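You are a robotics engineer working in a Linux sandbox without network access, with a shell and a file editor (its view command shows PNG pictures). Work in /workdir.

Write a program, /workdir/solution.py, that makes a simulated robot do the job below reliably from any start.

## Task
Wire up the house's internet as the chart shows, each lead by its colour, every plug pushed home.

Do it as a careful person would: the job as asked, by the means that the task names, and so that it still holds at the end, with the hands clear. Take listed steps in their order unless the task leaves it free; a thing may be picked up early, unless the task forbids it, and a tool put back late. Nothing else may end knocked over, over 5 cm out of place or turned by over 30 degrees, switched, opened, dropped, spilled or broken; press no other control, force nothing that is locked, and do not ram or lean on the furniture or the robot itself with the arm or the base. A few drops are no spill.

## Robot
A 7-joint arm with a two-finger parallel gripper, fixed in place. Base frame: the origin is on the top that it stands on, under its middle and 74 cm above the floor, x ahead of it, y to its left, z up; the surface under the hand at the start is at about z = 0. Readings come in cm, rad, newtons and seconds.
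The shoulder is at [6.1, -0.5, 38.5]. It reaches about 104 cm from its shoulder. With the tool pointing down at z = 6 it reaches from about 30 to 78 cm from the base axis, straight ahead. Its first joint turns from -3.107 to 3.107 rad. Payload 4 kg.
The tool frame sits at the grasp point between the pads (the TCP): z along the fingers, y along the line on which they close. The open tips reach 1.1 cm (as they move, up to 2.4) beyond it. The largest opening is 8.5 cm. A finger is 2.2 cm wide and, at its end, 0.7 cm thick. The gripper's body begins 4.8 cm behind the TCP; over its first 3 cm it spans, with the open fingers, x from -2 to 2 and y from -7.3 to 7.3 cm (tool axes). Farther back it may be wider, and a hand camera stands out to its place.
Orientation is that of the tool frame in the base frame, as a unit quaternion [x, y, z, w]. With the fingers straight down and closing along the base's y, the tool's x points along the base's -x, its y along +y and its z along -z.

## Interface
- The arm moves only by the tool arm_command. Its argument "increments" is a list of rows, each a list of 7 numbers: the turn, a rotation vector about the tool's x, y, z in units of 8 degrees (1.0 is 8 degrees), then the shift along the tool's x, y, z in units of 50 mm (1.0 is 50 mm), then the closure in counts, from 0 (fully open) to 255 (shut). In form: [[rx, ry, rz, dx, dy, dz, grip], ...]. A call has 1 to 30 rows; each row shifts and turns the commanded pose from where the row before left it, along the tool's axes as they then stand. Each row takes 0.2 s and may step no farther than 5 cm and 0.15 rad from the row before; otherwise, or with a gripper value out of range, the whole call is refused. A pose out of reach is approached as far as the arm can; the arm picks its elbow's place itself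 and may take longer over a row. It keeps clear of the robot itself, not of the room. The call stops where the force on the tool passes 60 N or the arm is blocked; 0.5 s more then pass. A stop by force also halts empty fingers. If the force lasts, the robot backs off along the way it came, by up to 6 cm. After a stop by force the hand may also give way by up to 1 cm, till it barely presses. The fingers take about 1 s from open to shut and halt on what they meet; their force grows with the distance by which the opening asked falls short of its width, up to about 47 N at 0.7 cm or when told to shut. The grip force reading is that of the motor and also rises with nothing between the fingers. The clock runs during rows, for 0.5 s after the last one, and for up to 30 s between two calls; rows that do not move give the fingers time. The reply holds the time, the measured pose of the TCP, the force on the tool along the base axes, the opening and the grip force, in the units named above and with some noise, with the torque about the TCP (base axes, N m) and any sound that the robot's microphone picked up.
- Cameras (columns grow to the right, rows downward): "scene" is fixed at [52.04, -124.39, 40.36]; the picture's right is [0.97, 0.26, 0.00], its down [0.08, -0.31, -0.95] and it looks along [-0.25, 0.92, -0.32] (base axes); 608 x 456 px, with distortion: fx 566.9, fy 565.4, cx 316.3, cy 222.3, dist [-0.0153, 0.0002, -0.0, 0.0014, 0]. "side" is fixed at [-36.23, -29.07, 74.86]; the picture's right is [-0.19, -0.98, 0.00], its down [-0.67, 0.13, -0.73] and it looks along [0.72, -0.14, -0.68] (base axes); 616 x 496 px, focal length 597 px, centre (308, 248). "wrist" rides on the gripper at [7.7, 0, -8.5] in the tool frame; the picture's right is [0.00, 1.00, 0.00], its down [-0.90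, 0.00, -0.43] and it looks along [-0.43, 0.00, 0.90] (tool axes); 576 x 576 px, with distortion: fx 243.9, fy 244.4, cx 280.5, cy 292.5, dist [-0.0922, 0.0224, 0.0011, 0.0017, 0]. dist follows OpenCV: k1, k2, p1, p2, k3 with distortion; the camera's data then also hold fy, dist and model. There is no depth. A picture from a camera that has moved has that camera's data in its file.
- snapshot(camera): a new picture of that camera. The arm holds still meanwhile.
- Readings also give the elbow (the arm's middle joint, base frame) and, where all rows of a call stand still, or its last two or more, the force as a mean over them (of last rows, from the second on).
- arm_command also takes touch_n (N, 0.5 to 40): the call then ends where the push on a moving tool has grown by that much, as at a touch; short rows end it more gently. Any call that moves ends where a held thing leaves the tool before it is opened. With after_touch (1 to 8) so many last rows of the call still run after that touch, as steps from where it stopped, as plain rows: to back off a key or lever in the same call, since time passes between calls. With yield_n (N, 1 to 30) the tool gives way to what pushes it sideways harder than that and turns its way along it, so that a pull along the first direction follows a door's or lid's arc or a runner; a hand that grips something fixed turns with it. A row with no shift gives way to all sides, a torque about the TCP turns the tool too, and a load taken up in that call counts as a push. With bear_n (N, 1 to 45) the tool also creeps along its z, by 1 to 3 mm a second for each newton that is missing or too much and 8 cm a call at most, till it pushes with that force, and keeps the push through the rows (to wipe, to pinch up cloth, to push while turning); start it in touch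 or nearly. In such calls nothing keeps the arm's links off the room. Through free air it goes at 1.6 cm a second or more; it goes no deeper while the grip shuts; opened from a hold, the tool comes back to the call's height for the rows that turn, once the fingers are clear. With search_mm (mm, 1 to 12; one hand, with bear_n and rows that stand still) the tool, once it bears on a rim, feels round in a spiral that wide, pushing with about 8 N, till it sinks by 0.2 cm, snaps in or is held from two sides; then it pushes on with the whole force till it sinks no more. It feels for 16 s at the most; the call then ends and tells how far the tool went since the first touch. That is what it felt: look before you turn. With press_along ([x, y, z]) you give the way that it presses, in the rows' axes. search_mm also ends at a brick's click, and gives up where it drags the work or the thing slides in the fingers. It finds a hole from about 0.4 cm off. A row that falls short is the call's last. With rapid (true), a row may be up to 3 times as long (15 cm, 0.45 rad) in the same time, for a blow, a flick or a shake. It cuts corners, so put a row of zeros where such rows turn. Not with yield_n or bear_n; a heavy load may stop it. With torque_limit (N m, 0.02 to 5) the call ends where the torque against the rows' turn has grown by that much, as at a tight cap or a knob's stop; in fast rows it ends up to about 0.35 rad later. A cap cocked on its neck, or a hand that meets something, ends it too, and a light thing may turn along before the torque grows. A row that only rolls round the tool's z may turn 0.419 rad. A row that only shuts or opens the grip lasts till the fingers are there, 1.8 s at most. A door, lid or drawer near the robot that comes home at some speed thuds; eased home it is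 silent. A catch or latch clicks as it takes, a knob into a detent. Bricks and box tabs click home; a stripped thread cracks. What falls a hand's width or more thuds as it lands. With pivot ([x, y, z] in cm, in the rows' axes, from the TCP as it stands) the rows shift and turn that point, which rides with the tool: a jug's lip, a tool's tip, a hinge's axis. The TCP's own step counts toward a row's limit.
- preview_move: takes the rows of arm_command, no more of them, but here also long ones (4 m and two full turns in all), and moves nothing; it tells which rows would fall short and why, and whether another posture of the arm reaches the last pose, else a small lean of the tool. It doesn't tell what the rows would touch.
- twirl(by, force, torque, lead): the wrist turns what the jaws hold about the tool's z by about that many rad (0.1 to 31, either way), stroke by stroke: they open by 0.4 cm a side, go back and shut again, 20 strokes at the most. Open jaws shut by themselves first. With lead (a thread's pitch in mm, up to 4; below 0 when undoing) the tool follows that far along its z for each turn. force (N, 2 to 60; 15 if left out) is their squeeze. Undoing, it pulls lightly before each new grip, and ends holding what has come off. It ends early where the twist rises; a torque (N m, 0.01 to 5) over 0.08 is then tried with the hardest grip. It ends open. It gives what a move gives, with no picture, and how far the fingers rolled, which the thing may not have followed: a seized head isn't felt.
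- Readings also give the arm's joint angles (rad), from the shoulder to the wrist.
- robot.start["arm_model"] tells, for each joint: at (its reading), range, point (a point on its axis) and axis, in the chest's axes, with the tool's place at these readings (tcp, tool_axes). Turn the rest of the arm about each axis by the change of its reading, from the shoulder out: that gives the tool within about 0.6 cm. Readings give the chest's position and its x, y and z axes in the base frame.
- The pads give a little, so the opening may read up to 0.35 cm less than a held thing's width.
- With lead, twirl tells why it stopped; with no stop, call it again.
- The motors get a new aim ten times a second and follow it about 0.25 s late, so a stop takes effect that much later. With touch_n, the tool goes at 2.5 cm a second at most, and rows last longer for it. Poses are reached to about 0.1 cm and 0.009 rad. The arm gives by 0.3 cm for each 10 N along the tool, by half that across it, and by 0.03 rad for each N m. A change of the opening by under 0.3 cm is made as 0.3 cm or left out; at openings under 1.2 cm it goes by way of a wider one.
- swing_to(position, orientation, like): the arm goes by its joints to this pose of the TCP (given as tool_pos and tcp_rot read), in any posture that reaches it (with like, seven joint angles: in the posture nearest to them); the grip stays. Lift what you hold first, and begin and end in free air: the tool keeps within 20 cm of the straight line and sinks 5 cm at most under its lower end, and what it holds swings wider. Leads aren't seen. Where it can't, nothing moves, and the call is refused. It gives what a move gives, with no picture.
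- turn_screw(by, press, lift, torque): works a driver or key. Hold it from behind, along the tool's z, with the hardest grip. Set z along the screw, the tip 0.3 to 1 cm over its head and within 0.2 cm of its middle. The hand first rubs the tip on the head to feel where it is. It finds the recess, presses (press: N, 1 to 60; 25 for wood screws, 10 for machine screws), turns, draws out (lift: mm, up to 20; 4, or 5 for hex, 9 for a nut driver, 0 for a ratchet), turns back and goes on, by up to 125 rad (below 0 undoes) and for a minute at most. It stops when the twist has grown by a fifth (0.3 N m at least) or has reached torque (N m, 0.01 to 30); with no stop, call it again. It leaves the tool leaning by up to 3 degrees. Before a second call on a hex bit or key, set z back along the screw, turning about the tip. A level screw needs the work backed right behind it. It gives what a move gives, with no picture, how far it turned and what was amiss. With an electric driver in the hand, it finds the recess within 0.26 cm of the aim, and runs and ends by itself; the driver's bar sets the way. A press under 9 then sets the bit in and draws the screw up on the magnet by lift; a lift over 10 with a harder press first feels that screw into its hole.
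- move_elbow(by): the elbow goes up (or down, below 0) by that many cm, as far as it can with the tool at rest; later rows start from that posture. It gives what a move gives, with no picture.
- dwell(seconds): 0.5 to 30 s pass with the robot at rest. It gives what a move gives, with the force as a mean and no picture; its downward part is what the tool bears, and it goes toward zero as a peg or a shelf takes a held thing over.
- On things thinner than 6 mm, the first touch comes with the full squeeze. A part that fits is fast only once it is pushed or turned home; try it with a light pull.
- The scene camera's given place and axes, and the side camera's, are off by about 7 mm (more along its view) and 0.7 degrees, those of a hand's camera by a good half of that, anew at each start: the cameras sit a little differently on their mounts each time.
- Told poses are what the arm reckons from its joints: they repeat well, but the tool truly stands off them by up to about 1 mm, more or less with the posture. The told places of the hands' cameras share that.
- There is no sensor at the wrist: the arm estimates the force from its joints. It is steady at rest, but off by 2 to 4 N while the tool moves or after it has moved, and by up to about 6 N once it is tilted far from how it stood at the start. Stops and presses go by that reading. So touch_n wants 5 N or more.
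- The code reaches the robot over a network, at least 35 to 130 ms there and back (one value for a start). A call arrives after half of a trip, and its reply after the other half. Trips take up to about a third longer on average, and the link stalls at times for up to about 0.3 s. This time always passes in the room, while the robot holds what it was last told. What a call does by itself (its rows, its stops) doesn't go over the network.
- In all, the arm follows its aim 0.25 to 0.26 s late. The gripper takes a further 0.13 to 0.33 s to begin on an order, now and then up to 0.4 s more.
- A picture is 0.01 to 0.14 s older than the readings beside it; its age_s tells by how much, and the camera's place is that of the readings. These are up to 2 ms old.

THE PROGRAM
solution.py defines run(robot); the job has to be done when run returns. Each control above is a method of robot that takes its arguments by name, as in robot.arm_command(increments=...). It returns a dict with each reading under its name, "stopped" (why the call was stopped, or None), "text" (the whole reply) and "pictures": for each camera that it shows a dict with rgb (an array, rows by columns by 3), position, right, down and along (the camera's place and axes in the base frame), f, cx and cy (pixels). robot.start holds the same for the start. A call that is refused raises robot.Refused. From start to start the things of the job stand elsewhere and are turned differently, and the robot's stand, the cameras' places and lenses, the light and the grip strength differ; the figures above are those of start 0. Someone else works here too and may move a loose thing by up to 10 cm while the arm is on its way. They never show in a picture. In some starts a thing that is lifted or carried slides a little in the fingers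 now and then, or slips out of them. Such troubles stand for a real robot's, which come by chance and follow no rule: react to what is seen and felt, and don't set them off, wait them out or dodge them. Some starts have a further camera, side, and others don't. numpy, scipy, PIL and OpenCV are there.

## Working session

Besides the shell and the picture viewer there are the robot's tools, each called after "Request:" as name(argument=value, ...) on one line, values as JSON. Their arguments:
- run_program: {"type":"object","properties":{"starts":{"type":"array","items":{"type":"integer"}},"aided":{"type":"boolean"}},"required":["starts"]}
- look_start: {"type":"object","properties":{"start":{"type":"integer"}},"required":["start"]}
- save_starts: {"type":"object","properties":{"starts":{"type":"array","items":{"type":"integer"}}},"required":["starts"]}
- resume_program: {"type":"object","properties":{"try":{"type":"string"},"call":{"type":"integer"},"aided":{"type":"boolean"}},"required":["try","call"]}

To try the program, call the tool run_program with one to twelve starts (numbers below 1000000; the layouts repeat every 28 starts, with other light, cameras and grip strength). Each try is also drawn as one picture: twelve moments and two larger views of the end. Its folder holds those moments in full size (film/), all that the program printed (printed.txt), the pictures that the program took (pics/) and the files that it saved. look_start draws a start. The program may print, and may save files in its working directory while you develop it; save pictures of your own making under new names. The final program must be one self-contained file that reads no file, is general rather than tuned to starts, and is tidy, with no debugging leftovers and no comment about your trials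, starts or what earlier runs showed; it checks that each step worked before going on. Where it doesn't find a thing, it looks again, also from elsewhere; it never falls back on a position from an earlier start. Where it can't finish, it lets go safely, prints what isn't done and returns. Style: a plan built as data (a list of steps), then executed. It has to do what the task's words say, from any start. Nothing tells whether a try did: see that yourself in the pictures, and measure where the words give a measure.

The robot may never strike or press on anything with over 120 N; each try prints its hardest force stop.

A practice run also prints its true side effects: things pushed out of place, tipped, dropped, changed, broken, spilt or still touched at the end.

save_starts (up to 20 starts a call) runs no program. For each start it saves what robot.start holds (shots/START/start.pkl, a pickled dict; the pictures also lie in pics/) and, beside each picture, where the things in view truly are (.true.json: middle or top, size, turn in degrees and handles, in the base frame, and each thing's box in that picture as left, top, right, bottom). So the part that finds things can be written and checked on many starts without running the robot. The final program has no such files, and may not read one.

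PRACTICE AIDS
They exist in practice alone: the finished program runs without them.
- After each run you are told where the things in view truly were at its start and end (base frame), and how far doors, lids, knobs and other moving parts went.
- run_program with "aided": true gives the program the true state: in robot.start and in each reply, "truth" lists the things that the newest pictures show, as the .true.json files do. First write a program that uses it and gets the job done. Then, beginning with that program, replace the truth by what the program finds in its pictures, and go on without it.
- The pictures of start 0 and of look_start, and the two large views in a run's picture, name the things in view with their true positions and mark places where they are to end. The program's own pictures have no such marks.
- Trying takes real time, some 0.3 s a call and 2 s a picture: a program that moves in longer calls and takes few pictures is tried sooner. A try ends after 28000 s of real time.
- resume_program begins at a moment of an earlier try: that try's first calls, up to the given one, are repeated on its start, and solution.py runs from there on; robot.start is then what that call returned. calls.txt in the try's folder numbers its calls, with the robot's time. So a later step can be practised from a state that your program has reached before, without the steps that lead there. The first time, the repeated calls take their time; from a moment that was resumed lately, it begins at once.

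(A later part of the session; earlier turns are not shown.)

```bash
cd /workdir && cat src/p8_work.py
```

```text
# ------------------------------------------------------------------ doing the work

CARRY_Z = 7.0                   # of a carried plug: above the plugs and cables in place
SNAG_FORCE = 10.0
PUSH_FORCES = (38.0, 44.0, 50.0, 50.0)      # the most for the first push and for each further one
HARD_PUSH = 25.0
ROCKING = [(0, 0, 1), (0, 0, -1), (0, 1, 0), (0, -1, 0)]        # axes, in the plug's own
# How far a plug may seem to stand out: if it was heard to snap home, and if not.
SNAPPED_GAP, FLUSH_GAP = 0.22, 0.08
ATTEMPTS = 8
# A plug may sit askew in the fingers: how far to the left and up its nose may be.
PROBES = {"body": [(0, 0), (0, -0.28), (0, 0.28), (-0.16, 0), (0.16, 0), (0, 0.56), (0, -0.56)],
          "boot": [(0, 0), (0.21, 0.08), (-0.21, 0.08), (0, 0.24), (0, -0.24), (0.3, -0.14), (-0.3, -0.14),
                   (0, 0.48), (0, -0.5)]}
TWISTS = (2, 4, 6, 9, 3, -3, -6, -9)        # about a plug's length
LIGHT_PUSH, ENTERED = 5.5, 0.4
NO_SLIDE = np.zeros(3)


class Electrician:
    """Takes up plugs, and lays them aside or pushes them home."""

    def __init__(self, robot):
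        self.robot = robot  # DEV
        self.arm = Arm(robot)
        self.setbacks = (Trouble, robot.Refused, *MISREADINGS)
        self.site = self.lookout = None
        self.chart = {}         # colour: the lead's left and right socket
        self.seated = {}        # socket: colour
        self.snapped = set()    # sockets
        self.inspected = False
        self.held = None        # the plug's pose in the tool frame
        self.tried = []         # grips used on the plug in work
        self.pulls = []         # directions in which it was drawn by its cable
        self.spots = []         # places where it was laid down
        self.blocked = []       # places that the fingers could not get down to

    # -- taking a plug

    def inserting_grips(self, socket, roll=0.0):
        """The grips with which the hand can push a plug that lies so rolled into this socket."""
        seat = self.site.seat(socket)
        return [grip for grip in GRIPS if grip.inserts and all(
            self.site.admits(grip.setting(plug, roll), grip.width + 0.6)
            for plug in (seat, seat.shifted(3.5 * UP - 2.0 * seat.frame[:, 0])))]

    def slides(self, plug, clutter):
        """Low moves that get a plug out from under other cables, with their costs."""
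        cover = clutter.over(plug)
        options = [(3.0 * cover, NO_SLIDE)]
        if cover > 0.08:
            for slide in [reach * heading(yaw) for reach in (2.0, 3.5, 5.0, 7.0) for yaw in range(0, 360, 30)]:
                there = plug.shifted(slide)
                if self.site.inward(there.points(NOSE_SHAPE)).max() < -0.5:
                    options.append((0.1 + 0.04 * np.linalg.norm(slide) + 3.0 * clutter.over(there)
                                    + 0.5 * clutter.against(there @ GRIPS[0].hand, GRIPS[0]), slide + 0.2 * UP))
        log("  cover", cover) if cover > 0.05 else None  # DEV
        return sorted(options, key=lambda option: option[0])[:20]

    def choose_grip(self, end, opening, clutter, wanted):
        """The best grip on a lead as it lies, if possible one of those wanted, and a low move to make first."""
        plug, grips = end.plug, []
        for grip in (GRIPS if end.shows else []) + cable_grips(plug, clutter.cable):
            hand = plug @ grip.hand
            if self.site.admits(hand, grip.opening) and (grip.part != "body" or grip.opening > opening):
                cost = (grip.cost + 4.0 * clutter.against(hand, grip) + 1.6 * (grip not in wanted)
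                        + 1.5 * (self.site.inward(hand.place) > -0.5)
                        + sum(1.5 * (np.linalg.norm((hand.place - place)[:2]) < 1.1) for place in self.blocked)
                        + sum(0.5 * (earlier is grip) + 0.25 * (earlier.part == grip.part) for earlier in self.tried))
                grips.append((cost, grip))
        slides, options = self.slides(plug, clutter), []
        for cost, grip in sorted(grips, key=lambda option: option[0])[:25]:
            hand = plug @ grip.hand
            for extra, slide in [(0.0, NO_SLIDE)] if grip.part == "cable" else slides:
                if slide.any():
                    if not self.site.admits(hand.shifted(slide), grip.opening):
                        continue
                    extra += 0.8 * max(clutter.against(hand.shifted(share * slide), grip) for share in (0.35, 0.7, 1))
                options.append((cost + extra, grip, slide))
        refused = []
        for cost, grip, slide in sorted(options, key=lambda option: option[0]):
            if grip not in refused and len(refused) < 12:
                hand = plug @ grip.hand
                way = self.lookout.route(drawn_in(hand.shifted(-5.5 * hand.frame[:, 2]))) + [hand]
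                if grip in wanted:
                    way += self.carry_route(hand, grip.setting(self.site.seat(end.socket), end.roll))
                if self.arm.can_follow(*way):
                    log("  grip", GRIPS.index(grip) if grip in GRIPS else np.round(grip.hand.place[:2], 1), grip.part, "in" if grip in wanted else "SHIFT", "cost", cost, "way", clutter.against(hand, grip), "slide %s" % np.round(slide @ self.site.pose.frame, 1)[:2] if slide.any() else "", "refused %d" % len(refused) if refused else "")  # DEV
                    return grip, slide
                refused.append(grip)
        raise Trouble("the plug lies out of the hand's reach")

    def take(self, colour, plug, grip):
        """Close the fingers on a lead, after a last look that it still lies there."""
        arm, hand = self.arm, plug @ grip.hand
        above = drawn_in(hand.shifted(-5.5 * hand.frame[:, 2]))
        arm.grip = grip_for(grip.opening)
        arm.move(*self.lookout.route(above))
        arm.move(above, within=0.08)
        if grip.part != "cable":
            found, share = fit_plug([self.lookout.sight()], colour, plug, (1.0, 1.0, 0.01, 1, 1, 10))
            if share < 0.45 or np.any(np.abs(plug.local(found.place)) > (0.9, 0.5, 1.0)):
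                log("  moved?", share, plug.local(found.place))  # DEV
                raise Trouble("the plug has been moved")
        arm.aim = arm.pose
        if not arm.steer(hand, step=0.5, touch_n=10) and np.linalg.norm(arm.pose.place - hand.place) > 0.35:
            self.blocked.append(hand.place)
            raise Trouble("the fingers met something on their way down")
        arm.set_jaws(SHUT)
        log("  took", arm.width) if abs(arm.width - grip.width) > 0.08 else None  # DEV
        if arm.width < 0.2:
            raise Trouble("the fingers closed on nothing")
        if arm.width > max(grip.width, PLUG_WIDTH * (grip.part == "nose")) + (0.15 if grip.inserts else 0.3):
            raise Trouble("the fingers closed on more than the plug")
        if grip.part == "body":
            self.held = Pose((arm.pose.inverse() @ plug).place * [1, 0, 1], grip.hand.frame.T)
        elif grip.part != "cable":
            self.held = arm.pose.inverse() @ plug

    def carry_route(self, start, goal):
        """Up, back from the devices, across, and forward to above a goal."""
        lift = max(start.place[2], goal.place[2] + CARRY_Z - SOCKET_Z)
        inward = self.site.pose.frame[:, 1]

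        def backed(hand):
            return hand.at_height(lift).shifted(-max(0.0, self.site.inward(hand.place) + 7.0) * inward)

        over = goal.at_height(lift).shifted(-2.0 * inward)
        return [drawn_in(pose) for pose in (backed(start), *between(backed(start), backed(over), 8.0), over)]

    def carry(self, *goals, within=0.5):
        """Move what is held, with a little more force against a snag for each earlier attempt."""
        width = self.arm.width
        self.arm.move(*goals, step=1.5, within=within, touch_n=SNAG_FORCE + 2 * min(len(self.tried), 5))
        if self.arm.width < width - 0.3:
            raise Trouble("the plug slipped out of the fingers")

    def let_go(self):
        """Open the fingers as far as there is room, draw them off, and make sure that nothing stays between."""
        arm = self.arm
        arm.steer(arm.pose, step=1.0)
        roomy = self.site.inward(arm.pose.place) < -7.0 and arm.pose.points(hand_outline(3.8))[:, 2].min() > 0.1
        arm.set_jaws(grip_for(3.8 if roomy else max(arm.width + 0.7, 1.6)))
        self.held = None
        away = arm.pose.shifted(-2.5 * arm.pose.frame[:, 2])
        arm.move(drawn_in(away), drawn_in(away.at_height(max(away.place[2], 7.5))), step=1.5, within=1.0)
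        arm.set_jaws(grip_for(5.5 if self.site.admits(arm.pose, 5.5, 0.5) else 3.8))
        arm.move(drawn_in(arm.pose.at_height(max(arm.pose.place[2], 13.0))), step=1.5, within=1.0)
        arm.set_jaws(grip_for(2.7))

    def lower(self, hand=None):
        """Let what is held down till it rests, at this pose or straight below, and let go."""
        arm = self.arm
        hand = hand or arm.pose.shifted((0.4 - arm.pose.points(hand_outline(2.4))[:, 2].min()) * UP)
        arm.aim = arm.pose
        arm.steer(drawn_in(hand), step=0.5, touch_n=7)
        self.let_go()

    # -- moving a plug to a better place

    def spot_costs(self, end, cable, spots, ways):
        """For poses of a plug on the table, how bad each is for taking it up again and for the cables to come."""
        places = np.array([spot.place for spot in spots])
        along, inward = self.site.along(places), self.site.inward(places)
        turned = np.abs([wrap(yaw_of(spot.frame[:, 0]) - self.site.yaw) for spot in spots])
        slack = 24.0 if len(self.lookout.empty_sockets(end.colour)) == 2 else 30.0
        excesses = [(0.15, inward + 11), (0.1, -21 - inward), (0.5, -24 - inward), (0.02, turned - 25),
                    (0.2, np.linalg.norm(places - end.mate, axis=1) - slack),
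                    (0.3, 5 - end.side * (along - self.site.along(end.mate)))]
        excesses += [(0.5, [self.site.intrusion(way, spot) + 2.0 for spot in spots]) for way in ways]
        return (12 * self.lookout.crowding(end, cable, spots)
                + 0.01 * np.linalg.norm(places - self.site.seat(end.socket).place, axis=1)
                + sum(weight * np.clip(excess, 0, None) for weight, excess in excesses))

    def is_handy(self, spot, grips):
        """Whether a plug that lies so can be taken with one of these grips."""
        return any(within_reach(spot @ grip.hand, 2.0) and self.site.admits(spot @ grip.hand, grip.opening, 0.5)
                   for grip in grips)

    def put_down(self, end, cable, ways=(), roll=0.0):
        """Lay the held plug on a free place near by, turned to face the devices; roll turns it about its length."""
        site, arm = self.site, self.arm
        plug, grip = arm.pose @ self.held, self.held.inverse()
        facing = wrap(yaw_of(plug.frame[:, 0]) - site.yaw)
        yaws = [-25, 0, 25, *(np.sign(facing) * yaw for yaw in (50, 75, 100, 125) if yaw < abs(facing))]
        spots = [Pose(site.pose.points([site.along(plug.place) + step, inward, PLUG_HEIGHT / 2]),
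                      level_frame(site.yaw + yaw))
                 for step, inward, yaw in lattice(np.arange(-24, 24.1, 1.5), np.arange(-25.5, -7, 1.5), yaws)]
        costs = self.spot_costs(end, cable, spots, ways) + [
            0.05 * np.linalg.norm(spot.place - plug.place) + angle_between(spot.frame, plug.frame) / 200
            + sum(max(0, 1 - np.linalg.norm(spot.place - place) / 7) for place in self.spots) for spot in spots]

        def options():
            grips = self.inserting_grips(end.socket)
            for i in np.argsort(costs):
                hand = spots[i] @ rolled(roll) @ grip
                hand = hand.shifted(max(0.1, 0.1 - hand.points(hand_outline(arm.width + 1.5))[:, 2].min()) * UP)
                if (within_reach(hand, 1.0) and site.admits(hand, 2.4, 0.5)
                        and abs(site.turn_of(hand) - site.turn_of(arm.pose)) < 160):
                    yield costs[i] + 1.5 * (not self.is_handy(spots[i], grips)), hand

        for cost, hand in sorted(islice(options(), 200), key=lambda option: option[0])[:40:4]:
            way = self.carry_route(arm.pose, hand.shifted(2.0 * site.pose.frame[:, 1] + 1.5 * UP))
            if arm.can_follow(*way, hand):
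                log("  spot", site.pose.local((hand @ self.held).place)[:2].round(1), round(wrap(yaw_of((hand @ self.held).frame[:, 0]) - site.yaw)), "c", cost)  # DEV
                self.spots.append((hand @ self.held).place)
                self.carry(*way)
                self.lower(hand)
                return
        raise Trouble("there is no free place for the plug")

    def tug(self, end, cable, ways):
        """Draw a plug to a better place by its cable, which the fingers hold."""
        hand, plug = self.arm.pose, end.plug
        rope = (hand.place - plug.place) * [1, 1, 0]
        goals, spots = [], []
        for pull in [reach * heading(yaw_of(rope) + bend) for reach in (5, 8, 11, 14) for bend in range(-75, 76, 15)]:
            trail = rope
            for _ in range(20):
                trail = np.linalg.norm(rope) * unit(trail + pull / 20)
            goal = Pose(hand.place + pull, turn(UP, wrap(yaw_of(trail) - yaw_of(rope))) @ hand.frame)
            if self.site.admits(goal, 2.0, 2.0):
                goals.append(goal)
                spots.append(Pose(goal.place - trail, level_frame(yaw_of(-trail))).at_height(PLUG_HEIGHT / 2))
        if not goals:
            raise Trouble("there is no room to draw the plug out")
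        grips = self.inserting_grips(end.socket)
        costs = self.spot_costs(end, cable, spots, ways) + [
            0.03 * np.linalg.norm(goal.place - hand.place) + 0.3 * max(0, 5 - np.linalg.norm(spot.place - plug.place))
            + 1.5 * (not self.is_handy(spot, grips)) + 0.2 * max(0, -28 - self.site.inward(goal.place))
            + sum(max(0, pull @ unit(goal.place - hand.place)) ** 8 for pull in self.pulls)
            + (1 - unit(rope) @ unit(goal.place - hand.place)) * (0.5 + len(self.pulls))
            for goal, spot in zip(goals, spots)]
        goal = goals[np.argmin(costs)]
        self.pulls.append(unit(goal.place - hand.place))
        log("  tug", ((goal.place - hand.place) @ self.site.pose.frame)[:2].round(), "to", self.site.pose.local(spots[np.argmin(costs)].place)[:2].round(), "c", costs.min())  # DEV
        self.carry(*(drawn_in(pose.at_height(max(hand.place[2], TIP + 2.0))) for pose in (hand, goal)))
        self.lower()

    def recover(self, end):
        """After trouble: put down what is held, and lift the hand clear."""
        arm = self.arm
        arm.steer(arm.pose, step=1.0)
        if arm.grip != SHUT or arm.width < 0.2:
            self.let_go()
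            return
        if self.held is not None:
            plug = arm.pose @ self.held
            back = np.clip(self.site.inward(plug.place) + 4.0, 0, 3.0)
            arm.steer(drawn_in(arm.pose.shifted(-back * self.site.pose.frame[:, 1])), step=0.5, touch_n=30)
            if back > 0 and plug.place[2] > 2.0:
< truncated lines 252-285 >
..."""Push the held plug in till it snaps home or sticks; how deep it got.

        touch is the hand's pose with the plug's nose at the socket's mouth.  The arm bends under
        load, which would wedge the plug, so each step turns the hand straight again and gives
        way to the sides.  A plug that goes hard is rocked.
        """
        arm, rocking = self.arm, cycle(ROCKING)
        nose = touch.local(seat.points([BODY_FRONT, 0, 0]))
        while True:
            load = (arm.force - idle) @ seat.frame
            step = np.r_[0.5, 0.03 * (load - np.clip(load, -1.5, 1.5))[1:]]
            spin = touch.frame @ arm.pose.frame.T
            if -load[0] > HARD_PUSH:
                step[0], spin = 0.25, turn(seat.frame @ next(rocking), 2.0) @ spin
            frame = spin @ arm.aim.frame
            arm.steer(Pose(arm.aim.points(nose) - frame @ nose + seat.frame @ step, frame), step=0.2)
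            depth, force = seat.local(arm.pose.points(nose))[0] - BODY_FRONT, (idle - arm.force) @ seat.frame[:, 0]
            trace("push", depth, (arm.force - idle) @ seat.frame, arm.width)  # DEV
            if (arm.heard_snap or arm.stopped or depth > 2.0
                    or force > np.interp(depth, (0.1, 0.45, 0.55), (10.0, 19.0, most))):
                log("  push", round(depth, 2), round(force), "snap" * arm.heard_snap) if not arm.heard_snap or most > 40 or force > 28 else None  # DEV
                return depth

    def insert(self, end, grip):
        """Bring the held plug to its socket, feel for the mouth, and push it in."""
        arm, seat = self.arm, self.site.seat(end.socket)
        inward, pivot = seat.frame[:, 0], self.held.local([0, 0, TIP - 0.4]) * [1, 0, 0]
        self.carry(*self.carry_route(arm.pose, seat @ self.held.inverse()), within=0.1)
        dev_held(self, end.colour)  # DEV
        arm.heard_snap = False
        for left, up in PROBES[grip.part]:
            spin = turn([0, -1, 0], np.degrees(up / (NOSE_END - pivot[0])))
            home = seat @ (self.held @ Pose(pivot - spin @ pivot + [0, left, 0], spin)).inverse()
            touch = home.shifted((BODY_FRONT - NOSE_END) * inward)
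            ready = touch.shifted(-0.6 * inward)
            if up and not self.site.admits(home, arm.width):
                continue
            self.carry(ready, within=0.04)
            idle = arm.force
            if grip.part == "boot":
                touch = self.feel_in(seat, touch)
            depth = self.push(seat, touch, PUSH_FORCES[0], idle) if touch else 0.0
            if depth > 0.5 or arm.heard_snap or arm.width < CABLE_WIDTH + 0.1:
                log("  probe", left, up) if left or up else None  # DEV
                self.release_in(end.socket, end.colour)
                if end.socket not in self.snapped:
                    self.secure(end.socket)
                return
            arm.steer(ready, step=0.4)
        raise Trouble("the plug does not go in")

    def release_in(self, socket, colour):
        self.seated[socket] = colour
        if self.arm.heard_snap:
            self.snapped.add(socket)
        self.let_go()

    def is_home(self, socket, gap):
        return gap is not None and gap <= (SNAPPED_GAP if socket in self.snapped else FLUSH_GAP)

    def find_in(self, socket):
        """How a plug sits in its socket; if it is not there, the socket counts as empty again."""
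        colour, seat = self.seated[socket], self.site.seat(socket)
        sights = self.lookout.close_sights(seat.place, CLOSE_DIRECTIONS[::2])
        gap = seat_gap(sights, colour, seat)
        log("  secure", gap, vs_truth(self.arm, colour, seat))  # DEV
        if gap is not None:
            straight = seat.shifted(-gap * seat.frame[:, 0])
            askew, share = fit_plug(sights, colour, straight, (1.0, 0.5, 0.5, 3, 10, 10))
            log("  askew?", share, straight.local(askew.place))  # DEV
            if share < 0.8 or np.linalg.norm(askew.place - straight.place) < 0.45:
                return straight
            if np.linalg.norm(straight.local(askew.place)[1:]) < 1.2:
                return askew
        del self.seated[socket]
        raise Trouble("the plug has not stayed in its socket")

    def secure(self, socket):
        """Take a new hold of a plug that is not known to be home, and push it again."""
        arm, colour, seat = self.arm, self.seated[socket], self.site.seat(socket)
        self.snapped.discard(socket)
        plug = self.find_in(socket)
        for most in PUSH_FORCES[1:]:
            grip = min((grip for grip in self.inserting_grips(socket) if grip.opening < 2.5),
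                       key=lambda grip: grip.cost + 2 * (not self.site.admits(plug @ grip.hand, grip.opening)))
            arm.heard_snap = False
            try:
                self.lookout.unwind(1.5)
                self.take(colour, plug, grip)
                arm.aim, self.held = arm.pose, None
                home = seat @ plug.inverse() @ arm.pose
                self.push(seat, home.shifted((BODY_FRONT - NOSE_END) * seat.frame[:, 0]), most, arm.force)
            except Trouble as trouble:
                print(f"{colour} lead: {trouble}")
                log("  TROUBLE in secure", str(trouble))  # DEV
            self.release_in(socket, colour)
            if socket in self.snapped:
                return
            plug = self.find_in(socket)
            offset = seat.local(plug.place)
            if self.is_home(socket, max(-offset[0], np.linalg.norm(offset[1:]))):
                return

    # -- one attempt on a loose end

    def work_on(self, end, ways):
        """Lay a plug outside these ways; with none, put it in its socket, or else where that can be done."""
        opening, clutter = self.lookout.examine(end)
        if np.all(np.abs(self.site.seat(end.socket).local(end.plug.place)) < (1.2, 0.4, 0.4)):
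            self.seated[end.socket] = end.colour
            self.secure(end.socket)
            return
        self.lookout.unwind(1.5)
        wanted = [] if ways else self.inserting_grips(end.socket, end.roll)
        grip, slide = self.choose_grip(end, opening, clutter, wanted)
        self.tried.append(grip)
        self.take(end.colour, end.plug, grip)
        if self.arm.width < CABLE_WIDTH + 0.1 or self.held is None:
            self.held = None
            self.tug(end, clutter.cable, ways)
            return
        if grip.part != "body":
            self.held = self.held @ rolled(end.roll)
        if slide.any():
            self.carry(self.arm.pose.shifted(slide))
        if grip.part == "body" and abs(self.arm.width - PLUG_HEIGHT) < 0.08:
            self.put_down(end, clutter.cable, ways, roll=50 * (-1) ** len(self.tried))
        elif grip in wanted and abs(self.arm.width - grip.width) < 0.1:
            self.insert(end, grip)
        else:
            self.put_down(end, clutter.cable, ways)

    def attempt(self, colour, pick, ways=()):
        """Work on the loose end that pick chooses from a lead's, and get over any trouble."""
        end = None
        log(colour, "t", round(self.robot.last["t"]), "snap", len(_REC["snaps"]), "call", self.robot.n, "ASIDE" * bool(ways))  # DEV
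        try:
            end = pick(self.lookout.loose_ends(colour))
            log("  for", end.socket[1])  # DEV
            self.inspected = False
            self.work_on(end, ways)
        except self.setbacks as trouble:
            print(f"{colour} lead: {trouble}")
            log("  TROUBLE", str(trouble)[:90], self.site.pose.local(self.arm.pose.place).round(1))  # DEV
            import traceback; isinstance(trouble, MISREADINGS) and log("FATAL?", traceback.format_exc())  # DEV
            with suppress(*self.setbacks):
                self.recover(end)
        self.lookout.overviews.clear()
        dump()  # DEV

    def start_afresh(self):
        self.tried, self.pulls, self.spots, self.blocked, self.lookout.phantoms = [], [], [], [], []

    # -- the steps of the plan

    def survey(self):
        """Measure the sockets, and see where each lead lies."""
        self.site = survey(self.arm)
        note("site", **fr_state(self.site, self.arm))  # DEV
        lookout = self.lookout = Lookout(self.arm, self.site)
        self.seated = lookout.seated
        for along in (28, 15, 2, -11, -24):
            lookout.overview(along)
        for colour in COLOURS:
            places = [plug.place for plug in lookout.plugs_in_view(colour, 0.5)[:2]]
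            if places:
                lookout.last_seen[colour] = self.site.along(np.mean(places, axis=0))

    def read_chart(self):
        self.chart = self.site.chart = self.lookout.read_chart()
        self.arm.move(*self.lookout.route(drawn_in(self.site.hand(5, -16, 28))), within=3.0)

    def make_way(self, colour, *sockets):
        """Lay aside the loose plugs that this lead would cover or fence in when it is in these sockets."""
        site, lookout = self.site, self.lookout
        if all(socket in self.seated for socket in sockets):
            return
        way = site.cable_way([socket for socket in site.chart[colour] if socket in sockets or socket in self.seated])
        moved = []
        self.start_afresh()
        while True:
            for along in np.linspace(way[:, 0].min() - 6, way[:, 0].max() + 6, 4):
                lookout.overview(along)
            found = [(site.intrusion(way, plug), name, plug) for name in COLOURS
                     if name != colour and moved.count(name) < 4
                     for plug in lookout.plugs_in_view(name, CLEAR_SCORE)[:len(lookout.empty_sockets(name))]]
            depth, name, plug = max(found, key=lambda find: find[0], default=(0.0, None, None))
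            if depth <= 0:
                return
            moved.append(name)
            lookout.last_seen[name] = site.along(plug.place)
            earlier = [other for other in COLOURS[:COLOURS.index(name)] if lookout.empty_sockets(other)]
            self.attempt(name, lambda ends: nearest_end(ends, plug.place),
                         [way] + [site.cable_way(site.chart[other]) for other in earlier])

    def uncross(self, colour, socket):
        """Lay a lead's other plug to its own side of this socket, so that the lead will not cross itself."""
        site = self.site
        seat, (other,) = site.seat(socket), set(site.chart[colour]) - {socket}
        self.start_afresh()
        for _ in range(3):
            if len(self.lookout.empty_sockets(colour)) < 2:
                return
            with suppress(Trouble):
                end = self.lookout.loose_ends(colour)[other]
                if end.side * (site.along(end.plug.place) - site.along(seat.place)) > 2.5:
                    return
                earlier = [site.chart[name] for name in COLOURS[:COLOURS.index(colour)]]
                self.attempt(colour, lambda ends: replace(ends[other], mate=seat.place),
                             [site.cable_way(sockets) for sockets in [[socket], *earlier]])

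    def unhook(self, colour, *sockets):
        """If another loose end is wound round a lead that is still free, lift it back over the lead's plug."""
        self.start_afresh()
        for _ in range(3):
            if len(self.lookout.empty_sockets(colour)) < 2:
                return
            end = self.lookout.loose_ends(colour)[sockets[0]]
            hook = self.lookout.hook_on(end)
            if not hook:
                return
            other, under = hook
            line = Pose(under, level_frame(yaw_of(end.plug.place - under)))
            side = 50 * np.sign(line.local(other.plug.place)[1])
            wrong_side = line.points([(50, 0, 0), (-50, 0, 0), (-50, side, 0), (50, side, 0)])
            self.attempt(other.colour, lambda ends: nearest_end(ends, other.plug.place),
                         [np.float32(self.site.pose.local(wrong_side)[:, :2])])

    def connect(self, colour, *sockets):
        """Plug a lead into these sockets, in this order if it can be done."""
        attempts = 0
        self.start_afresh()
        while attempts < ATTEMPTS and (empty := [socket for socket in sockets if socket not in self.seated]):
            socket = empty[attempts // 4 % len(empty)]
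            self.attempt(colour, lambda ends: ends[socket])
            attempts += 1
            if socket in self.seated:
                attempts = 0
                self.start_afresh()
                self.lookout.last_seen[colour] += np.clip(
                    self.site.along(self.site.seat(socket).place) - self.lookout.last_seen[colour], -8, 8)

    def inspect(self):
        """Look at every plug that should be in, and press home those that stand out."""
        if self.inspected:
            return
        self.inspected, sights, looked_at = True, [], None
        self.lookout.unwind(1.0)
        for socket in sorted(self.seated, key=lambda socket: self.site.along(self.site.seat(socket).place)):
            colour, seat = self.seated[socket], self.site.seat(socket)
            if not sights or np.linalg.norm(seat.place - looked_at) > 6.0:
                looked_at = seat.place + 3.0 * self.site.pose.frame[:, 0]
                sights = self.lookout.close_sights(looked_at, CLOSE_DIRECTIONS[::2])
            gap = seat_gap(sights, colour, seat)
            note("gap", colour=colour, socket=socket, n=len(sights))  # DEV
            log("  inspect", colour, socket[1], gap, vs_truth(self.arm, colour, seat))  # DEV
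            if not self.is_home(socket, gap):
                self.inspected, sights = False, []
                try:
                    self.secure(socket)
                except self.setbacks as trouble:
                    print(f"{colour} lead: {trouble}")
                    self.let_go()

    def mend(self):
        """If a plug was heard to come out, find out which, and put it back."""
        if self.arm.heard_pop:
            self.arm.heard_pop, before = False, dict(self.seated)
            self.inspect()
            for socket, colour in before.items():
                self.make_way(colour, socket)
                self.connect(colour, socket)

    def finish(self):
        """Leave the hand empty and high, and tell what is not done."""
        with suppress(*self.setbacks):
            if self.lookout:
                if self.arm.grip == SHUT:
                    self.lower()
                self.arm.move(*self.lookout.route(self.site.hand(5, -16, 27)), within=3.0)
                self.arm.look()  # DEV
        missing = [f"{colour} lead into {' '.join(socket)}" for colour, sockets in self.chart.items()
                   for socket in sockets if socket not in self.seated]
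        if not self.chart:
            print("Not done: none of the five leads is plugged in.")
        elif missing:
            print("Not done:", "; ".join(missing))
        elif not self.inspected:
            print("All ten plugs are in, but not all of them could be seen to be home.")
        else:
            print("All ten plugs are home.")
```

```bash
cd /workdir && sed -n 225,272p src/p8_work.py; cat src/p7_job.py
```

```text
        if not goals:
            raise Trouble("there is no room to draw the plug out")
        grips = self.inserting_grips(end.socket)
        costs = self.spot_costs(end, cable, spots, ways) + [
            0.03 * np.linalg.norm(goal.place - hand.place) + 0.3 * max(0, 5 - np.linalg.norm(spot.place - plug.place))
            + 1.5 * (not self.is_handy(spot, grips)) + 0.2 * max(0, -28 - self.site.inward(goal.place))
            + sum(max(0, pull @ unit(goal.place - hand.place)) ** 8 for pull in self.pulls)
            + (1 - unit(rope) @ unit(goal.place - hand.place)) * (0.5 + len(self.pulls))
            for goal, spot in zip(goals, spots)]
        goal = goals[np.argmin(costs)]
        self.pulls.append(unit(goal.place - hand.place))
        log("  tug", ((goal.place - hand.place) @ self.site.pose.frame)[:2].round(), "to", self.site.pose.local(spots[np.argmin(costs)].place)[:2].round(), "c", costs.min())  # DEV
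        self.carry(*(drawn_in(pose.at_height(max(hand.place[2], TIP + 2.0))) for pose in (hand, goal)))
        self.lower()

    def recover(self, end):
        """After trouble: put down what is held, and lift the hand clear."""
        arm = self.arm
        arm.steer(arm.pose, step=1.0)
        if arm.grip != SHUT or arm.width < 0.2:
            self.let_go()
            return
        if self.held is not None:
            plug = arm.pose @ self.held
            back = np.clip(self.site.inward(plug.place) + 4.0, 0, 3.0)
            arm.steer(drawn_in(arm.pose.shifted(-back * self.site.pose.frame[:, 1])), step=0.5, touch_n=30)
            if back > 0 and plug.place[2] > 2.0:
                with suppress(Trouble):
                    self.put_down(end, np.zeros((0, 3)))
                    return
        self.lower()

    # -- pushing a plug home

    def feel_in(self, seat, touch):
        """Bring the nose into the socket's mouth with a light push, and twist it if it catches.

        Gives the hand's pose at the mouth as it went in, or None.
        """
        arm, idle, inward = self.arm, self.arm.force, seat.frame[:, 0]
        nose = touch.local(seat.points([BODY_FRONT, 0, 0]))

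        def depth():
            return seat.local(arm.pose.points(nose))[0] - BODY_FRONT

        while depth() < ENTERED and (idle - arm.force) @ inward < LIGHT_PUSH and not arm.stopped:
            arm.steer(arm.aim.shifted(0.4 * inward), step=0.2)
        pressed, caught, twisted = arm.aim, depth(), touch
# ------------------------------------------------------------------ looking round

CLEAR_Z = 15.0                  # of the TCP: above the devices
OVERVIEW_STATIONS = (-24, -11, 2, 15, 28, 40)
CHART_LOOKS = [(along, inward, z) for inward, z in ((-2, 28), (-10, 31), (4, 26)) for along in (5, 11, -2, 18)]
# Directions from a plug to the camera, in the site's axes.
CLOSE_DIRECTIONS = [(0.45, -0.55, 1.0), (0.0, 0.0, 1.0), (-0.45, -0.55, 1.0)]
CLEAR_SCORE = 0.68              # of a plug that shows plainly


@dataclass
class End:
    """A loose end of a lead."""
    colour: str
    socket: tuple       # where it is to go
    plug: Pose
    mate: np.ndarray    # where the lead's other plug is
    shows: bool         # whether the plug was seen, or only the cable that leads to it
    side: int           # -1 for the lead's left end, 1 for its right
    roll: float = 0.0   # how far its cable holds the plug turned about its length


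def nearest_end(ends, place):
    return min(ends.values(), key=lambda end: np.linalg.norm(end.plug.place - place))


class Lookout:
    """Takes the hand's camera over the table and finds the loose ends of the leads."""

    def __init__(self, arm, site):
        self.arm, self.site = arm, site
        self.seated = {}        # socket: colour
        self.last_seen = {}     # colour: place along the row
        self.overviews = {}     # station: sight, since anything was last touched
        self.phantoms = []      # places where a plug seemed to be, and was not

    def seated_plugs(self, colour=None):
        return [self.site.seat(socket) for socket, name in self.seated.items() if colour in (None, name)]

    def empty_sockets(self, colour):
        return [socket for socket in self.site.chart[colour] if socket not in self.seated]

    def route(self, goal, floor=5.0):
        """Poses that lead to a goal, straight if that is clear and else over the top."""
        start = self.arm.pose
        direct = [drawn_in(pose) for pose in between(start, goal, 1.0)]
        margins = [np.clip(0.25 * min(i + 1, len(direct) - 1 - i), 0.1, 1.2) for i in range(len(direct))]
        if all(self.site.admits(pose, self.arm.width, margin, floor) for pose, margin in zip(direct, margins)):
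            return [drawn_in(pose) for pose in between(start, goal, 12.0)]
        up, over = (pose.at_height(max(pose.place[2], CLEAR_Z)) for pose in (start, goal))
        half_turn = turn(UP, (self.site.turn_of(goal) - self.site.turn_of(start)) / 2)
        middle = Pose((up.place + over.place) / 2, half_turn @ start.frame)
        return [drawn_in(pose) for pose in (up, *between(up, middle, 12.0), *between(middle, over, 12.0), goal)]

    def unwind(self, limit):
        """Go high over the table and take up the plain posture, if the arm has drifted far from it."""
        arm = self.arm
        if arm.winding() > limit:
            log("  unwind", arm.joints)  # DEV
            high = self.site.hand(np.clip(self.site.along(arm.pose.place), -5, 15), -20, 34)
            arm.move(drawn_in(arm.pose.at_height(max(arm.pose.place[2], CLEAR_Z))),
                     drawn_in(Pose(high.place, arm.pose.frame)), within=4.0)
            arm.unwind(high)

    def sight(self):
        return Sight(self.arm.look(), self.arm.pose, max(self.arm.width, 1.0), self.site)

    def sight_from(self, poses):
        """A picture from the first of these poses that the arm can get to, or None."""
        poses = (pose for pose in poses if within_reach(pose, 0.8) and self.site.admits(pose, 3.0, 0.8, 5.5))
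        for pose in islice(poses, 6):
            if self.arm.can_follow(*self.route(pose)):
                self.arm.move(*self.route(pose), within=1.0)
                return self.sight()
        return None

    def overview(self, along, inward=-13.0):
        """Add a picture from high above the station next to this place."""
        station = min(OVERVIEW_STATIONS, key=lambda station: abs(station - along)), inward
        if station not in self.overviews:
            self.arm.grip = grip_for(2.7)
            self.unwind(1.0)
            target = self.site.pose.points([*station, 0])
            sight = self.sight_from(camera_pose(target, self.site.yaw + yaw, 3, roll, 35, 14)
                                    for roll in (0, -15, 15, -30, -40) for yaw in (0, -25))
            if sight:
                self.overviews[station] = sight

    def read_chart(self):
        """The wiring that the chart shows; it looks from more places till two pictures agree."""
        readings = []
        for along, inward, z in CHART_LOOKS:
            sight = self.sight_from(self.site.hand(along, inward - back, z, yaw, pitch)
                                    for pitch in (54, 45) for back in (0, 8) for yaw in (0, -20, 20))
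            wiring = sight and wiring_in(sight.view, self.site)
            if wiring and wiring in readings:
                return wiring
            readings.append(wiring)
        raise Trouble("the chart could not be read")

    def close_sights(self, place, directions=CLOSE_DIRECTIONS):
        """Pictures of a place from near, from several directions."""
        poses = [camera_pose(place, self.site.yaw + yaw, pitch, roll, distance, aside)
                 for distance in (19, 22) for yaw in (0, -30, 30, -60) for pitch in (5, 20, 35)
                 for roll in (0, -12, 12, -25, 25, -40) for aside in (5, 18, 30)]
        cameras = np.array([pose.points(CAMERA) for pose in poses]) - place
        effort = (np.linalg.norm(cameras, axis=1)
                  + [angle_between(pose.frame, hand_frame(self.site.yaw, 5)) / 8 for pose in poses])
        sights = []
        for direction in unit(np.array(directions)) @ self.site.pose.frame.T:
            cost = effort + np.degrees(np.arccos(np.clip(unit(cameras) @ direction, -1, 1)))
            for sight in sights:
                cost += 200 * (unit(cameras) @ unit(sight.view.place - place) > np.cos(np.radians(20)))
            sights += filter(None, [self.sight_from(poses[i] for i in np.argsort(cost) if cost[i] < 150)])
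        return sights

    def plugs_in_view(self, colour, least_score):
        """The loose plugs of a colour that the overviews show, the likeliest first."""
        found = spot_plugs(self.overviews.values(), self.site, colour, self.seated_plugs())
        return [plug for score, plug in found if score > least_score
                and all(np.linalg.norm(plug.place - place) > 2.0 for place in self.phantoms)]

    def far_end(self, colour, plug, least_length):
        """About where a lead's other plug lies, by following the cable from this one; or None."""
        cable = trace_cable(list(self.overviews.values()), colour, plug, CABLE_LENGTH + 2.0)
        log("  traced", len(cable) / 2, self.site.pose.local(cable[-1]))  # DEV
        if np.linalg.norm(np.diff(cable, axis=0), axis=1).sum() < least_length:
            return None
        near = [other for other in self.plugs_in_view(colour, 0.5) if np.linalg.norm(other.place - cable[-1]) < 2.5]
        return near[0] if near else Pose(cable[-1], level_frame(yaw_of(cable[-1] - cable[-5])))

    def hook_on(self, end):
        """A loose end that is wound round a lead just behind this plug, and where it passes under; or None."""
        for colour, over in crossings(list(self.overviews.values()), end.colour, end.plug, 10.0).items():
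            if self.empty_sockets(colour):
                other = nearest_end(self.loose_ends(colour), over)
                under = crossings(list(self.overviews.values()), colour, other.plug, 26.0).get(end.colour)
                log("  hook?", colour, np.linalg.norm(other.plug.place - over), under is not None and np.linalg.norm(other.plug.place - under))  # DEV
                if under is not None and (np.linalg.norm(other.plug.place - over)
                                          < min(12.0, np.linalg.norm(other.plug.place - under))):
                    return other, under
        return None

    def loose_ends(self, colour):
        """A lead's loose ends by their sockets; it looks from more places till it has them all."""
        sockets, anchors = self.empty_sockets(colour), self.seated_plugs(colour)
        stations = sorted(OVERVIEW_STATIONS, key=lambda along: abs(along - self.last_seen.get(colour, 0)))
        for count, station in enumerate([(along, inward) for inward in (-13, -26) for along in stations], 1):
            self.overview(*station)
            if count < 2 or not self.overviews:
                continue
            plugs = self.plugs_in_view(colour, CLEAR_SCORE if count < 6 else 0.55)[:len(sockets)]
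            shown = len(plugs)
            if count >= 3 and len(plugs + anchors) == 1:
                plugs += filter(None, [self.far_end(colour, (plugs + anchors)[0], 34.0 if count < 6 else 10.0)])
            if len(plugs) == len(sockets):
                break
        else:
            raise Trouble("its loose plugs are not to be seen")
        first, second = plugs + anchors
        rightness = (first.local(second.place)[1] - second.local(first.place)[1]
                     + 0.3 * (self.site.along(first.place) - self.site.along(second.place)))
        self.last_seen[colour] = np.mean([self.site.along(plug.place) for plug in plugs])
        log("  ends", count, [np.round(self.site.pose.local(p.place)[:2]).tolist() for p in plugs], "" if shown == len(plugs) else "TRACED")  # DEV
        ends = zip(sockets[::-1] if rightness > 0 else sockets, plugs, (second, first))
        return {socket: End(colour, socket, plug, mate.place, i < shown, 2 * self.site.chart[colour].index(socket) - 1)
                for i, (socket, plug, mate) in enumerate(ends)}

    def examine(self, end):
        """Find a plug's exact pose; gives the least opening that fits over it, and the clutter round it."""
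        colour, rough = end.colour, end.plug
        sights = self.close_sights(rough.place)
        nearest = sorted(self.overviews.values(), key=lambda sight: np.linalg.norm(sight.view.place - rough.place))
        sights += nearest[:3 - len(sights)]
        slack = (2.0, 2.0, 1.0, 25, 15, 30)
        plug, share = fit_plug(sights, colour, rough, slack)
        if share < 0.75:
            others = [rough @ Pose(np.zeros(3), level_frame(180)), rough.shifted(1.5 * UP)]
            plug, share = max([(plug, share), *(fit_plug(sights, colour, guess, slack) for guess in others)],
                              key=lambda fit: fit[1])
        if share < 0.6:
            log("  phantom", share)  # DEV
            if end.shows:
                self.phantoms.append(rough.place)
                raise Trouble("the plug is not where it was seen")
            return None, Clutter(sights, colour, rough, self.seated_plugs())
        plug = sharpen_plug(sights, colour, plug, (0.4, 0.4, 0.4, 12, 6, 4))
        yaw, pitch, roll = Rotation.from_matrix(plug.frame).as_euler("ZYX", degrees=True)
        note("examine", colour=colour, place=plug.place, frame=plug.frame, n=len(sights))  # DEV
        log("  plug", self.site.pose.local(plug.place).round(1), np.round([wrap(yaw - self.site.yaw), pitch, roll]), "q", share, vs_truth(self.arm, colour, plug))  # DEV
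        end.plug, end.shows = Pose(plug.place, level_frame(yaw) @ turn([0, 1, 0], pitch)), True
        if plug.place[2] < PLUG_HEIGHT / 2 + 0.12 and abs(pitch) < 2.5:
            end.plug = Pose(np.r_[plug.place[:2], PLUG_HEIGHT / 2], level_frame(yaw))
        end.roll = roll if abs(roll) > 10 else 0.0
        opening = PLUG_WIDTH + 0.35 + PLUG_HEIGHT * np.sin(np.radians(np.clip(abs(roll) - 6, 0, 22)))
        return opening, Clutter(sights, colour, plug, self.seated_plugs())

    def crowding(self, end, cable, spots):
        """For poses of a plug on the table, the share of the room round it that other things take."""
        cell, corner = 0.4, np.array([-50.0, -36.0])
        grid = self.site.pose.points(plane_grid(np.r_[corner, 0], cell * heading(90), cell * heading(0),
                                                range(100), range(275)))
        own = np.r_[end.plug.points([(2, 0, 0), (0, 0, 0), (-1.5, 0, 0)]), cable]
        apart = np.linalg.norm(grid[:, :, None, :2] - own[:, :2], axis=3).min(axis=2) > 2.0
        layers = np.ones((5, *apart.shape))
        for sight in self.overviews.values():
            others = sight.fingers + sum(sight.colour[name] for name in COLOURS if name != end.colour)
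            unseen = np.linalg.norm((grid - sight.view.place)[..., :2], axis=2) > 26.0
            for layer, z in zip(layers, (0.3, 1.0, 1.7, 2.4, 3.1)):
                np.minimum(layer, unseen + sight.at(others, grid + z * UP, 1.0)
                           + apart * sight.at(sight.colour[end.colour], grid + z * UP), out=layer)
        patch = lattice(np.arange(-4, 2.6, cell), np.arange(-2.6, 2.7, cell), [0.0])
        cells = (self.site.pose.local([spot.points(patch) for spot in spots])[..., :2] - corner) / cell
        return ndimage.map_coordinates(layers.max(axis=0), np.moveaxis(cells, -1, 0), order=0, cval=1.0).mean(axis=1)
```

```bash
cd /workdir && cat src/p1_base.py src/p3_arm.py
```

```text
"""Wire modem, router and room panel with five coloured leads, as the chart shows.

Lengths are in cm, angles in degrees unless a name says otherwise, and all places are in
the robot's base frame.  A frame is a 3 x 3 matrix whose columns are its axes.
"""
from contextlib import suppress
from dataclasses import dataclass, replace
from itertools import cycle, islice

import cv2
import numpy as np
from scipy import ndimage
from scipy.optimize import least_squares
from scipy.spatial.transform import Rotation

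UP = np.array([0.0, 0.0, 1.0])

# ------------------------------------------------------------------ the equipment

SOCKET_Z = 3.45
SOCKET_PITCH = 3.3
BOX_DEPTH = 6.7


@dataclass(frozen=True)
class Box:
    """A device.  Places on its front are measured from its middle, to the right."""
    place: float        # of its middle along the row
    width: float
    height: float
    dark: bool
    sockets: dict       # label: place
    title: tuple        # text, place, height above the table


BOXES = {
    "modem": Box(-19.5, 8.8, 8.6, False, {"LAN": -0.05}, ("MODEM", -1.6, 7.5)),
    "router": Box(0.0, 18.7, 7.9, True,
                  {"WAN": -7.0, **{str(i + 1): -2.8 + SOCKET_PITCH * i for i in range(4)}},
                  ("ROUTER", -5.9, 6.8)),
    "rooms": Box(25.5, 20.6, 7.9, False,
                 {str(101 + i): -8.25 + SOCKET_PITCH * i for i in range(6)},
                 ("ROOMS", -6.8, 6.8)),
}

# The leads are laid one over the other in this order.
COLOURS = ("grey", "blue", "red", "green", "yellow")

# A plug's own axes are forward, left and up, from the middle of its length.
NOSE_END, BODY_FRONT, BODY_REAR, BOOT_END = 2.55, 1.28, -1.55, -2.55
PLUG_WIDTH, PLUG_HEIGHT = 1.6, 1.4
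BOOT_WIDTH, CABLE_WIDTH, CABLE_LENGTH = 0.93, 0.45, 40.0


class Trouble(Exception):
    """A step did not work out."""


MISREADINGS = (ValueError, IndexError, cv2.error)       # what a picture that shows too little may raise


# ------------------------------------------------------------------ geometry

def unit(v):
    return v / np.linalg.norm(v, axis=-1, keepdims=True)


def heading(yaw):
    return np.array([np.cos(np.radians(yaw)), np.sin(np.radians(yaw)), 0.0])


def yaw_of(v):
    return float(np.degrees(np.arctan2(v[1], v[0])))


def wrap(angle):
    return (angle + 180.0) % 360.0 - 180.0


def turn(axis, angle):
    return Rotation.from_rotvec(np.radians(angle) * np.asarray(axis, float)).as_matrix()


def angle_between(frame_a, frame_b):
    return float(np.degrees(Rotation.from_matrix(frame_a.T @ frame_b).magnitude()))


def level_frame(yaw):
    """Axes forward, left and up."""
    return turn(UP, yaw)


def hand_frame(yaw, pitch=0.0, roll=0.0):
    """Fingers down, camera at the rear; pitch leans the hand back, roll to the right."""
    return (level_frame(yaw) @ turn([1, 0, 0], roll) @ turn([0, 1, 0], -pitch)
            @ np.diag([-1.0, 1.0, -1.0]))


class View:
    """A picture together with its camera."""

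    def __init__(self, picture):
        self.rgb = np.asarray(picture["rgb"], np.uint8)
        self.told_place = np.array(picture["position"], float)
        axes = np.array([picture["right"], picture["down"], picture["along"]], float).T
        self.told_axes = Rotation.from_matrix(axes).as_matrix()
        self.focal = np.array([picture["f"], picture.get("fy", picture["f"])], float)
        self.centre = np.array([picture["cx"], picture["cy"]], float)
        self.dist = np.array(picture.get("dist", np.zeros(5)), float)
        self.remount(np.zeros(6))

    def remount(self, error):
        """Correct the camera by a shift and a rotation vector in its own axes."""
        self.place = self.told_place + self.told_axes @ error[:3]
        self.axes = self.told_axes @ Rotation.from_rotvec(error[3:]).as_matrix()
        return self

    def project(self, points):
        local = (np.asarray(points, float) - self.place) @ self.axes
        depth = np.maximum(local[..., 2], 1e-3)
        x, y = np.clip(local[..., 0] / depth, -3, 3), np.clip(local[..., 1] / depth, -3, 3)
        k1, k2, p1, p2, k3 = self.dist
        r = x * x + y * y
        gain = 1 + r * (k1 + r * (k2 + r * k3))
        bent = np.stack([x * gain + 2 * p1 * x * y + p2 * (r + 2 * x * x),
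                         y * gain + 2 * p2 * x * y + p1 * (r + 2 * y * y)], -1)
        return bent * self.focal + self.centre

    def sample(self, image, points, outside=0.0):
        """What an image of this view holds at a grid of points."""
        pixels = self.project(points).astype(np.float32)
        return cv2.remap(image, pixels[..., 0], pixels[..., 1], cv2.INTER_LINEAR,
                         borderMode=cv2.BORDER_CONSTANT, borderValue=(outside,) * 3)


def plane_grid(origin, across, down, columns, rows):
    """Points origin + column * across + row * down, by rows and columns."""
    return origin + np.asarray(columns)[None, :, None] * across + np.asarray(rows)[:, None, None] * down


def lattice(*axes):
    return np.stack(np.meshgrid(*axes), axis=-1).reshape(-1, len(axes))


def peak(score):
    """The highest value of a map and its column and row, to a fraction of a cell."""
    _, best, _, (x, y) = cv2.minMaxLoc(score)

    def refined(line, i):
        if not 0 < i < len(line) - 1:
            return float(i)
        bend = line[i - 1] - 2 * line[i] + line[i + 1]
        return i + (0.5 * (line[i - 1] - line[i + 1]) / bend if bend < 0 else 0.0)

    return best, refined(score[y], x), refined(score[:, x], y)


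# ------------------------------------------------------------------ the arm

SHOULDER = np.array([6.0, 0.0, 38.5])
HAND_LENGTH = 30.95             # from the wrist to the TCP
WRIST_REACH = (25.5, 73.0)      # from the shoulder
WRIST_TWIST = 160.0
CAMERA = np.array([7.7, 0.0, -8.5])
CAMERA_TILT = 25.5
TIP = 2.4                       # how far the nearly shut fingers reach beyond the TCP
OPEN, SHUT = 0, 255


def grip_for(opening):
    return int(np.interp(opening, [0.0, 0.88, 1.52, 2.15, 3.0, 3.52, 5.25, 8.5],
                         [255, 230, 210, 190, 165, 150, 100, 0]))


@dataclass(frozen=True)
class Pose:
    place: np.ndarray
    frame: np.ndarray

    def __matmul__(self, inner):
        return Pose(self.place + self.frame @ inner.place, self.frame @ inner.frame)

    def inverse(self):
        return Pose(-self.frame.T @ self.place, self.frame.T)

    def shifted(self, by):
        return Pose(self.place + by, self.frame)

    def at_height(self, z):
        return self.shifted((z - self.place[2]) * UP)

    def points(self, local):
        return self.place + np.asarray(local, float) @ self.frame.T

    def local(self, points):
        return (np.asarray(points, float) - self.place) @ self.frame


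def rolled(angle):
    """A turn about a pose's first axis."""
    return Pose(np.zeros(3), turn([1, 0, 0], angle))


def wrist_of(hand):
    return hand.place - HAND_LENGTH * hand.frame[:, 2]


def within_reach(hand, margin=0.0):
    return WRIST_REACH[0] + margin <= np.linalg.norm(wrist_of(hand) - SHOULDER) <= WRIST_REACH[1] - margin


def drawn_in(hand):
    """The nearest pose at the same height that the arm reaches."""
    arm = wrist_of(hand) - SHOULDER
    least, most = np.sqrt(np.maximum(np.square(WRIST_REACH) - arm[2] ** 2, 0))
    spread = np.hypot(*arm[:2])
    return hand.shifted(arm * [1, 1, 0] * (np.clip(spread, least + 0.01, most - 0.01) / spread - 1))


def between(start, goal, spacing=6.0):
    """Poses along the straight way to a goal, the goal included."""
    swing = Rotation.from_matrix(start.frame.T @ goal.frame).as_rotvec()
    count = int(max(np.linalg.norm(goal.place - start.place), 25 * np.linalg.norm(swing)) / spacing) + 1
    return [Pose(start.place + (goal.place - start.place) * share,
                 start.frame @ Rotation.from_rotvec(swing * share).as_matrix())
            for share in np.arange(1, count + 1) / count]


def plain_posture(hand):
    """Joint angles with the elbow on top and the hand high, turned and aimed like this pose."""
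    azimuth = yaw_of(hand.place - SHOULDER)
    wrist = wrap(yaw_of(-hand.frame[:, 0]) - azimuth - 180)
    return np.array([np.radians(azimuth), 0.4, 0.0, 1.4, 0.0, 1.3, np.radians(wrist)])


def hand_outline(opening):
    """Points on the outside of the gripper and its camera, in the tool frame."""
    half = opening / 2
    levels = [(1.1, half + 0.7, 0.0), (1.1, half + 1.2, 0.8), (1.1, half + 1.4, 3.0),
              (1.35, half + 2.6, 4.3), (1.95, half + 2.6, 5.2), (1.35, half + 4.2, 6.5),
              (1.95, half + 2.0, 7.5), (1.2, 6.9, 9.0), (3.75, 3.75, 10.0)]
    points = [(sx * x, sy * y, TIP - up) for x, y, up in levels for sx in (-1, 1) for sy in (-1, 1)]
    points += [(x, y, z) for x, z in ((9.8, -8.0), (-6.0, -7.5)) for y in (-2.5, 2.5)]
    return np.array(points)


class Arm:
    """Straight moves of the hand, and its camera."""

    def __init__(self, robot):
        self.robot = robot
        self.grip = OPEN
        self.mount = np.zeros(6)
        self.heard_snap = self.heard_pop = False        # a plug going home, and one coming out
        self.read(robot.start)
        self.aim = self.pose

    def read(self, reply):
        self.pose = Pose(np.array(reply["tool_pos"], float),
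                         Rotation.from_quat(reply["tcp_rot"]).as_matrix())
        self.force = np.array(reply["force"], float)
        self.width = reply["width"]
        self.joints = np.array(reply["joint angles"], float)
        self.stopped = reply["stopped"]
        self.heard_snap |= "snap" in reply["text"]
        self.heard_pop |= "pop" in reply["text"]
        if self.stopped or "out of reach" in reply["text"]:
            self.aim = self.pose

    def rows(self, start, goals, step):
        """Rows along straight lines through the goals, slowing down before the last."""
        rows = []
        for goal in goals:
            shift = goal.place - start.place
            swing = Rotation.from_matrix(start.frame.T @ goal.frame).as_rotvec()
            count = max(np.linalg.norm(shift) / step, np.linalg.norm(swing) / min(0.14, 0.05 * step))
            shares = [1.0] * max(1, int(np.ceil(count)))
            if goal is goals[-1] and count > 1 and step > 1:
                shares += [0.5, 0.15]
            done = 0.0
            for share in np.array(shares) / sum(shares):
                frame = start.frame @ Rotation.from_rotvec(swing * done).as_matrix()
                row = [*np.degrees(swing * share) / 8, *frame.T @ shift * share / 5]
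                rows.append([float(value) for value in row] + [self.grip])
                done += share
            start = goal
        return rows

    def steer(self, *goals, step=4.0, **options):
        """Lead the commanded pose through the goals; False if the arm was stopped."""
        rows = self.rows(self.aim, goals, step)
        self.aim = goals[-1]
        for first in range(0, len(rows), 30):
            self.read(self.robot.arm_command(increments=rows[first:first + 30], **options))
            if self.stopped:
                return False
        return True

    def is_at(self, goal, within):
        return (np.linalg.norm(self.pose.place - goal.place) < within
                and angle_between(self.pose.frame, goal.frame) < 4 * within + 0.2)

    def move(self, *goals, step=4.0, within=0.5, **options):
        """Go through free air, and close in on the last goal."""
        for _ in range(4):
            self.aim = self.pose
            if not self.steer(*goals, step=step, **options):
                raise Trouble("the plug slipped out of the fingers" if "held thing left" in self.stopped
                              else "the arm met resistance on its way")
            if self.is_at(goals[-1], within):
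                return
            goals, step = goals[-1:], min(step, 2.0)
        if not self.is_at(goals[-1], within + 0.35):
            raise Trouble("the arm does not reach the place")

    def can_follow(self, *goals):
        every = len(goals) // 30 + 1
        rows = self.rows(self.pose, goals[::-every][::-1], 400.0)
        return "would fall short" not in self.robot.preview_move(increments=rows[:30])

    def pose_at(self, joints):
        model = self.robot.start["arm_model"]
        pose = Pose(np.array(model["tcp"], float), np.array(model["tool_axes"], float).T)
        for point, axis, change in list(zip(np.array(model["point"]), model["axis"], joints - model["at"]))[::-1]:
            spin = turn(axis, np.degrees(change))
            pose = Pose(point + spin @ (pose.place - point), spin @ pose.frame)
        return pose.shifted(self.robot.start["chest position"])

    def swing(self, goal, like=None):
        """Go to a pose by the joints."""
        like = plain_posture(goal) if like is None else like
        self.read(self.robot.swing_to(position=goal.place.tolist(), like=like.tolist(),
                                      orientation=Rotation.from_matrix(goal.frame).as_quat().tolist()))
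        self.aim = self.pose

    def winding(self):
        """How far the upper arm and the forearm are rolled from the plain posture, in rad."""
        return max(1.6 * abs(self.joints[2]), abs(self.joints[4]))

    def unwind(self, hand):
        """Take up the plain posture near a pose, in short swings."""
        start, change = self.joints, plain_posture(hand) - self.joints
        count = int(np.abs(change).max() / 0.8) + 1
        for joints in start + np.outer(np.arange(1, count + 1) / count, change):
            self.swing(self.pose_at(joints), joints)

    def set_jaws(self, grip):
        self.grip = grip
        self.read(self.robot.arm_command(increments=[[0, 0, 0, 0, 0, 0, grip]]))

    def look(self):
        picture = self.robot.snapshot(camera="wrist")["pictures"]["wrist"]
        return View(picture).remount(self.mount)


def camera_pose(target, yaw, pitch, roll, distance, aside=0.0):
    """The hand's pose that has a target in its picture, so many degrees above the middle."""
    frame = hand_frame(yaw, pitch, roll)
    tilt = np.radians(CAMERA_TILT - aside)
    return Pose(target - frame @ (CAMERA + distance * np.array([-np.sin(tilt), 0, np.cos(tilt)])), frame)
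```

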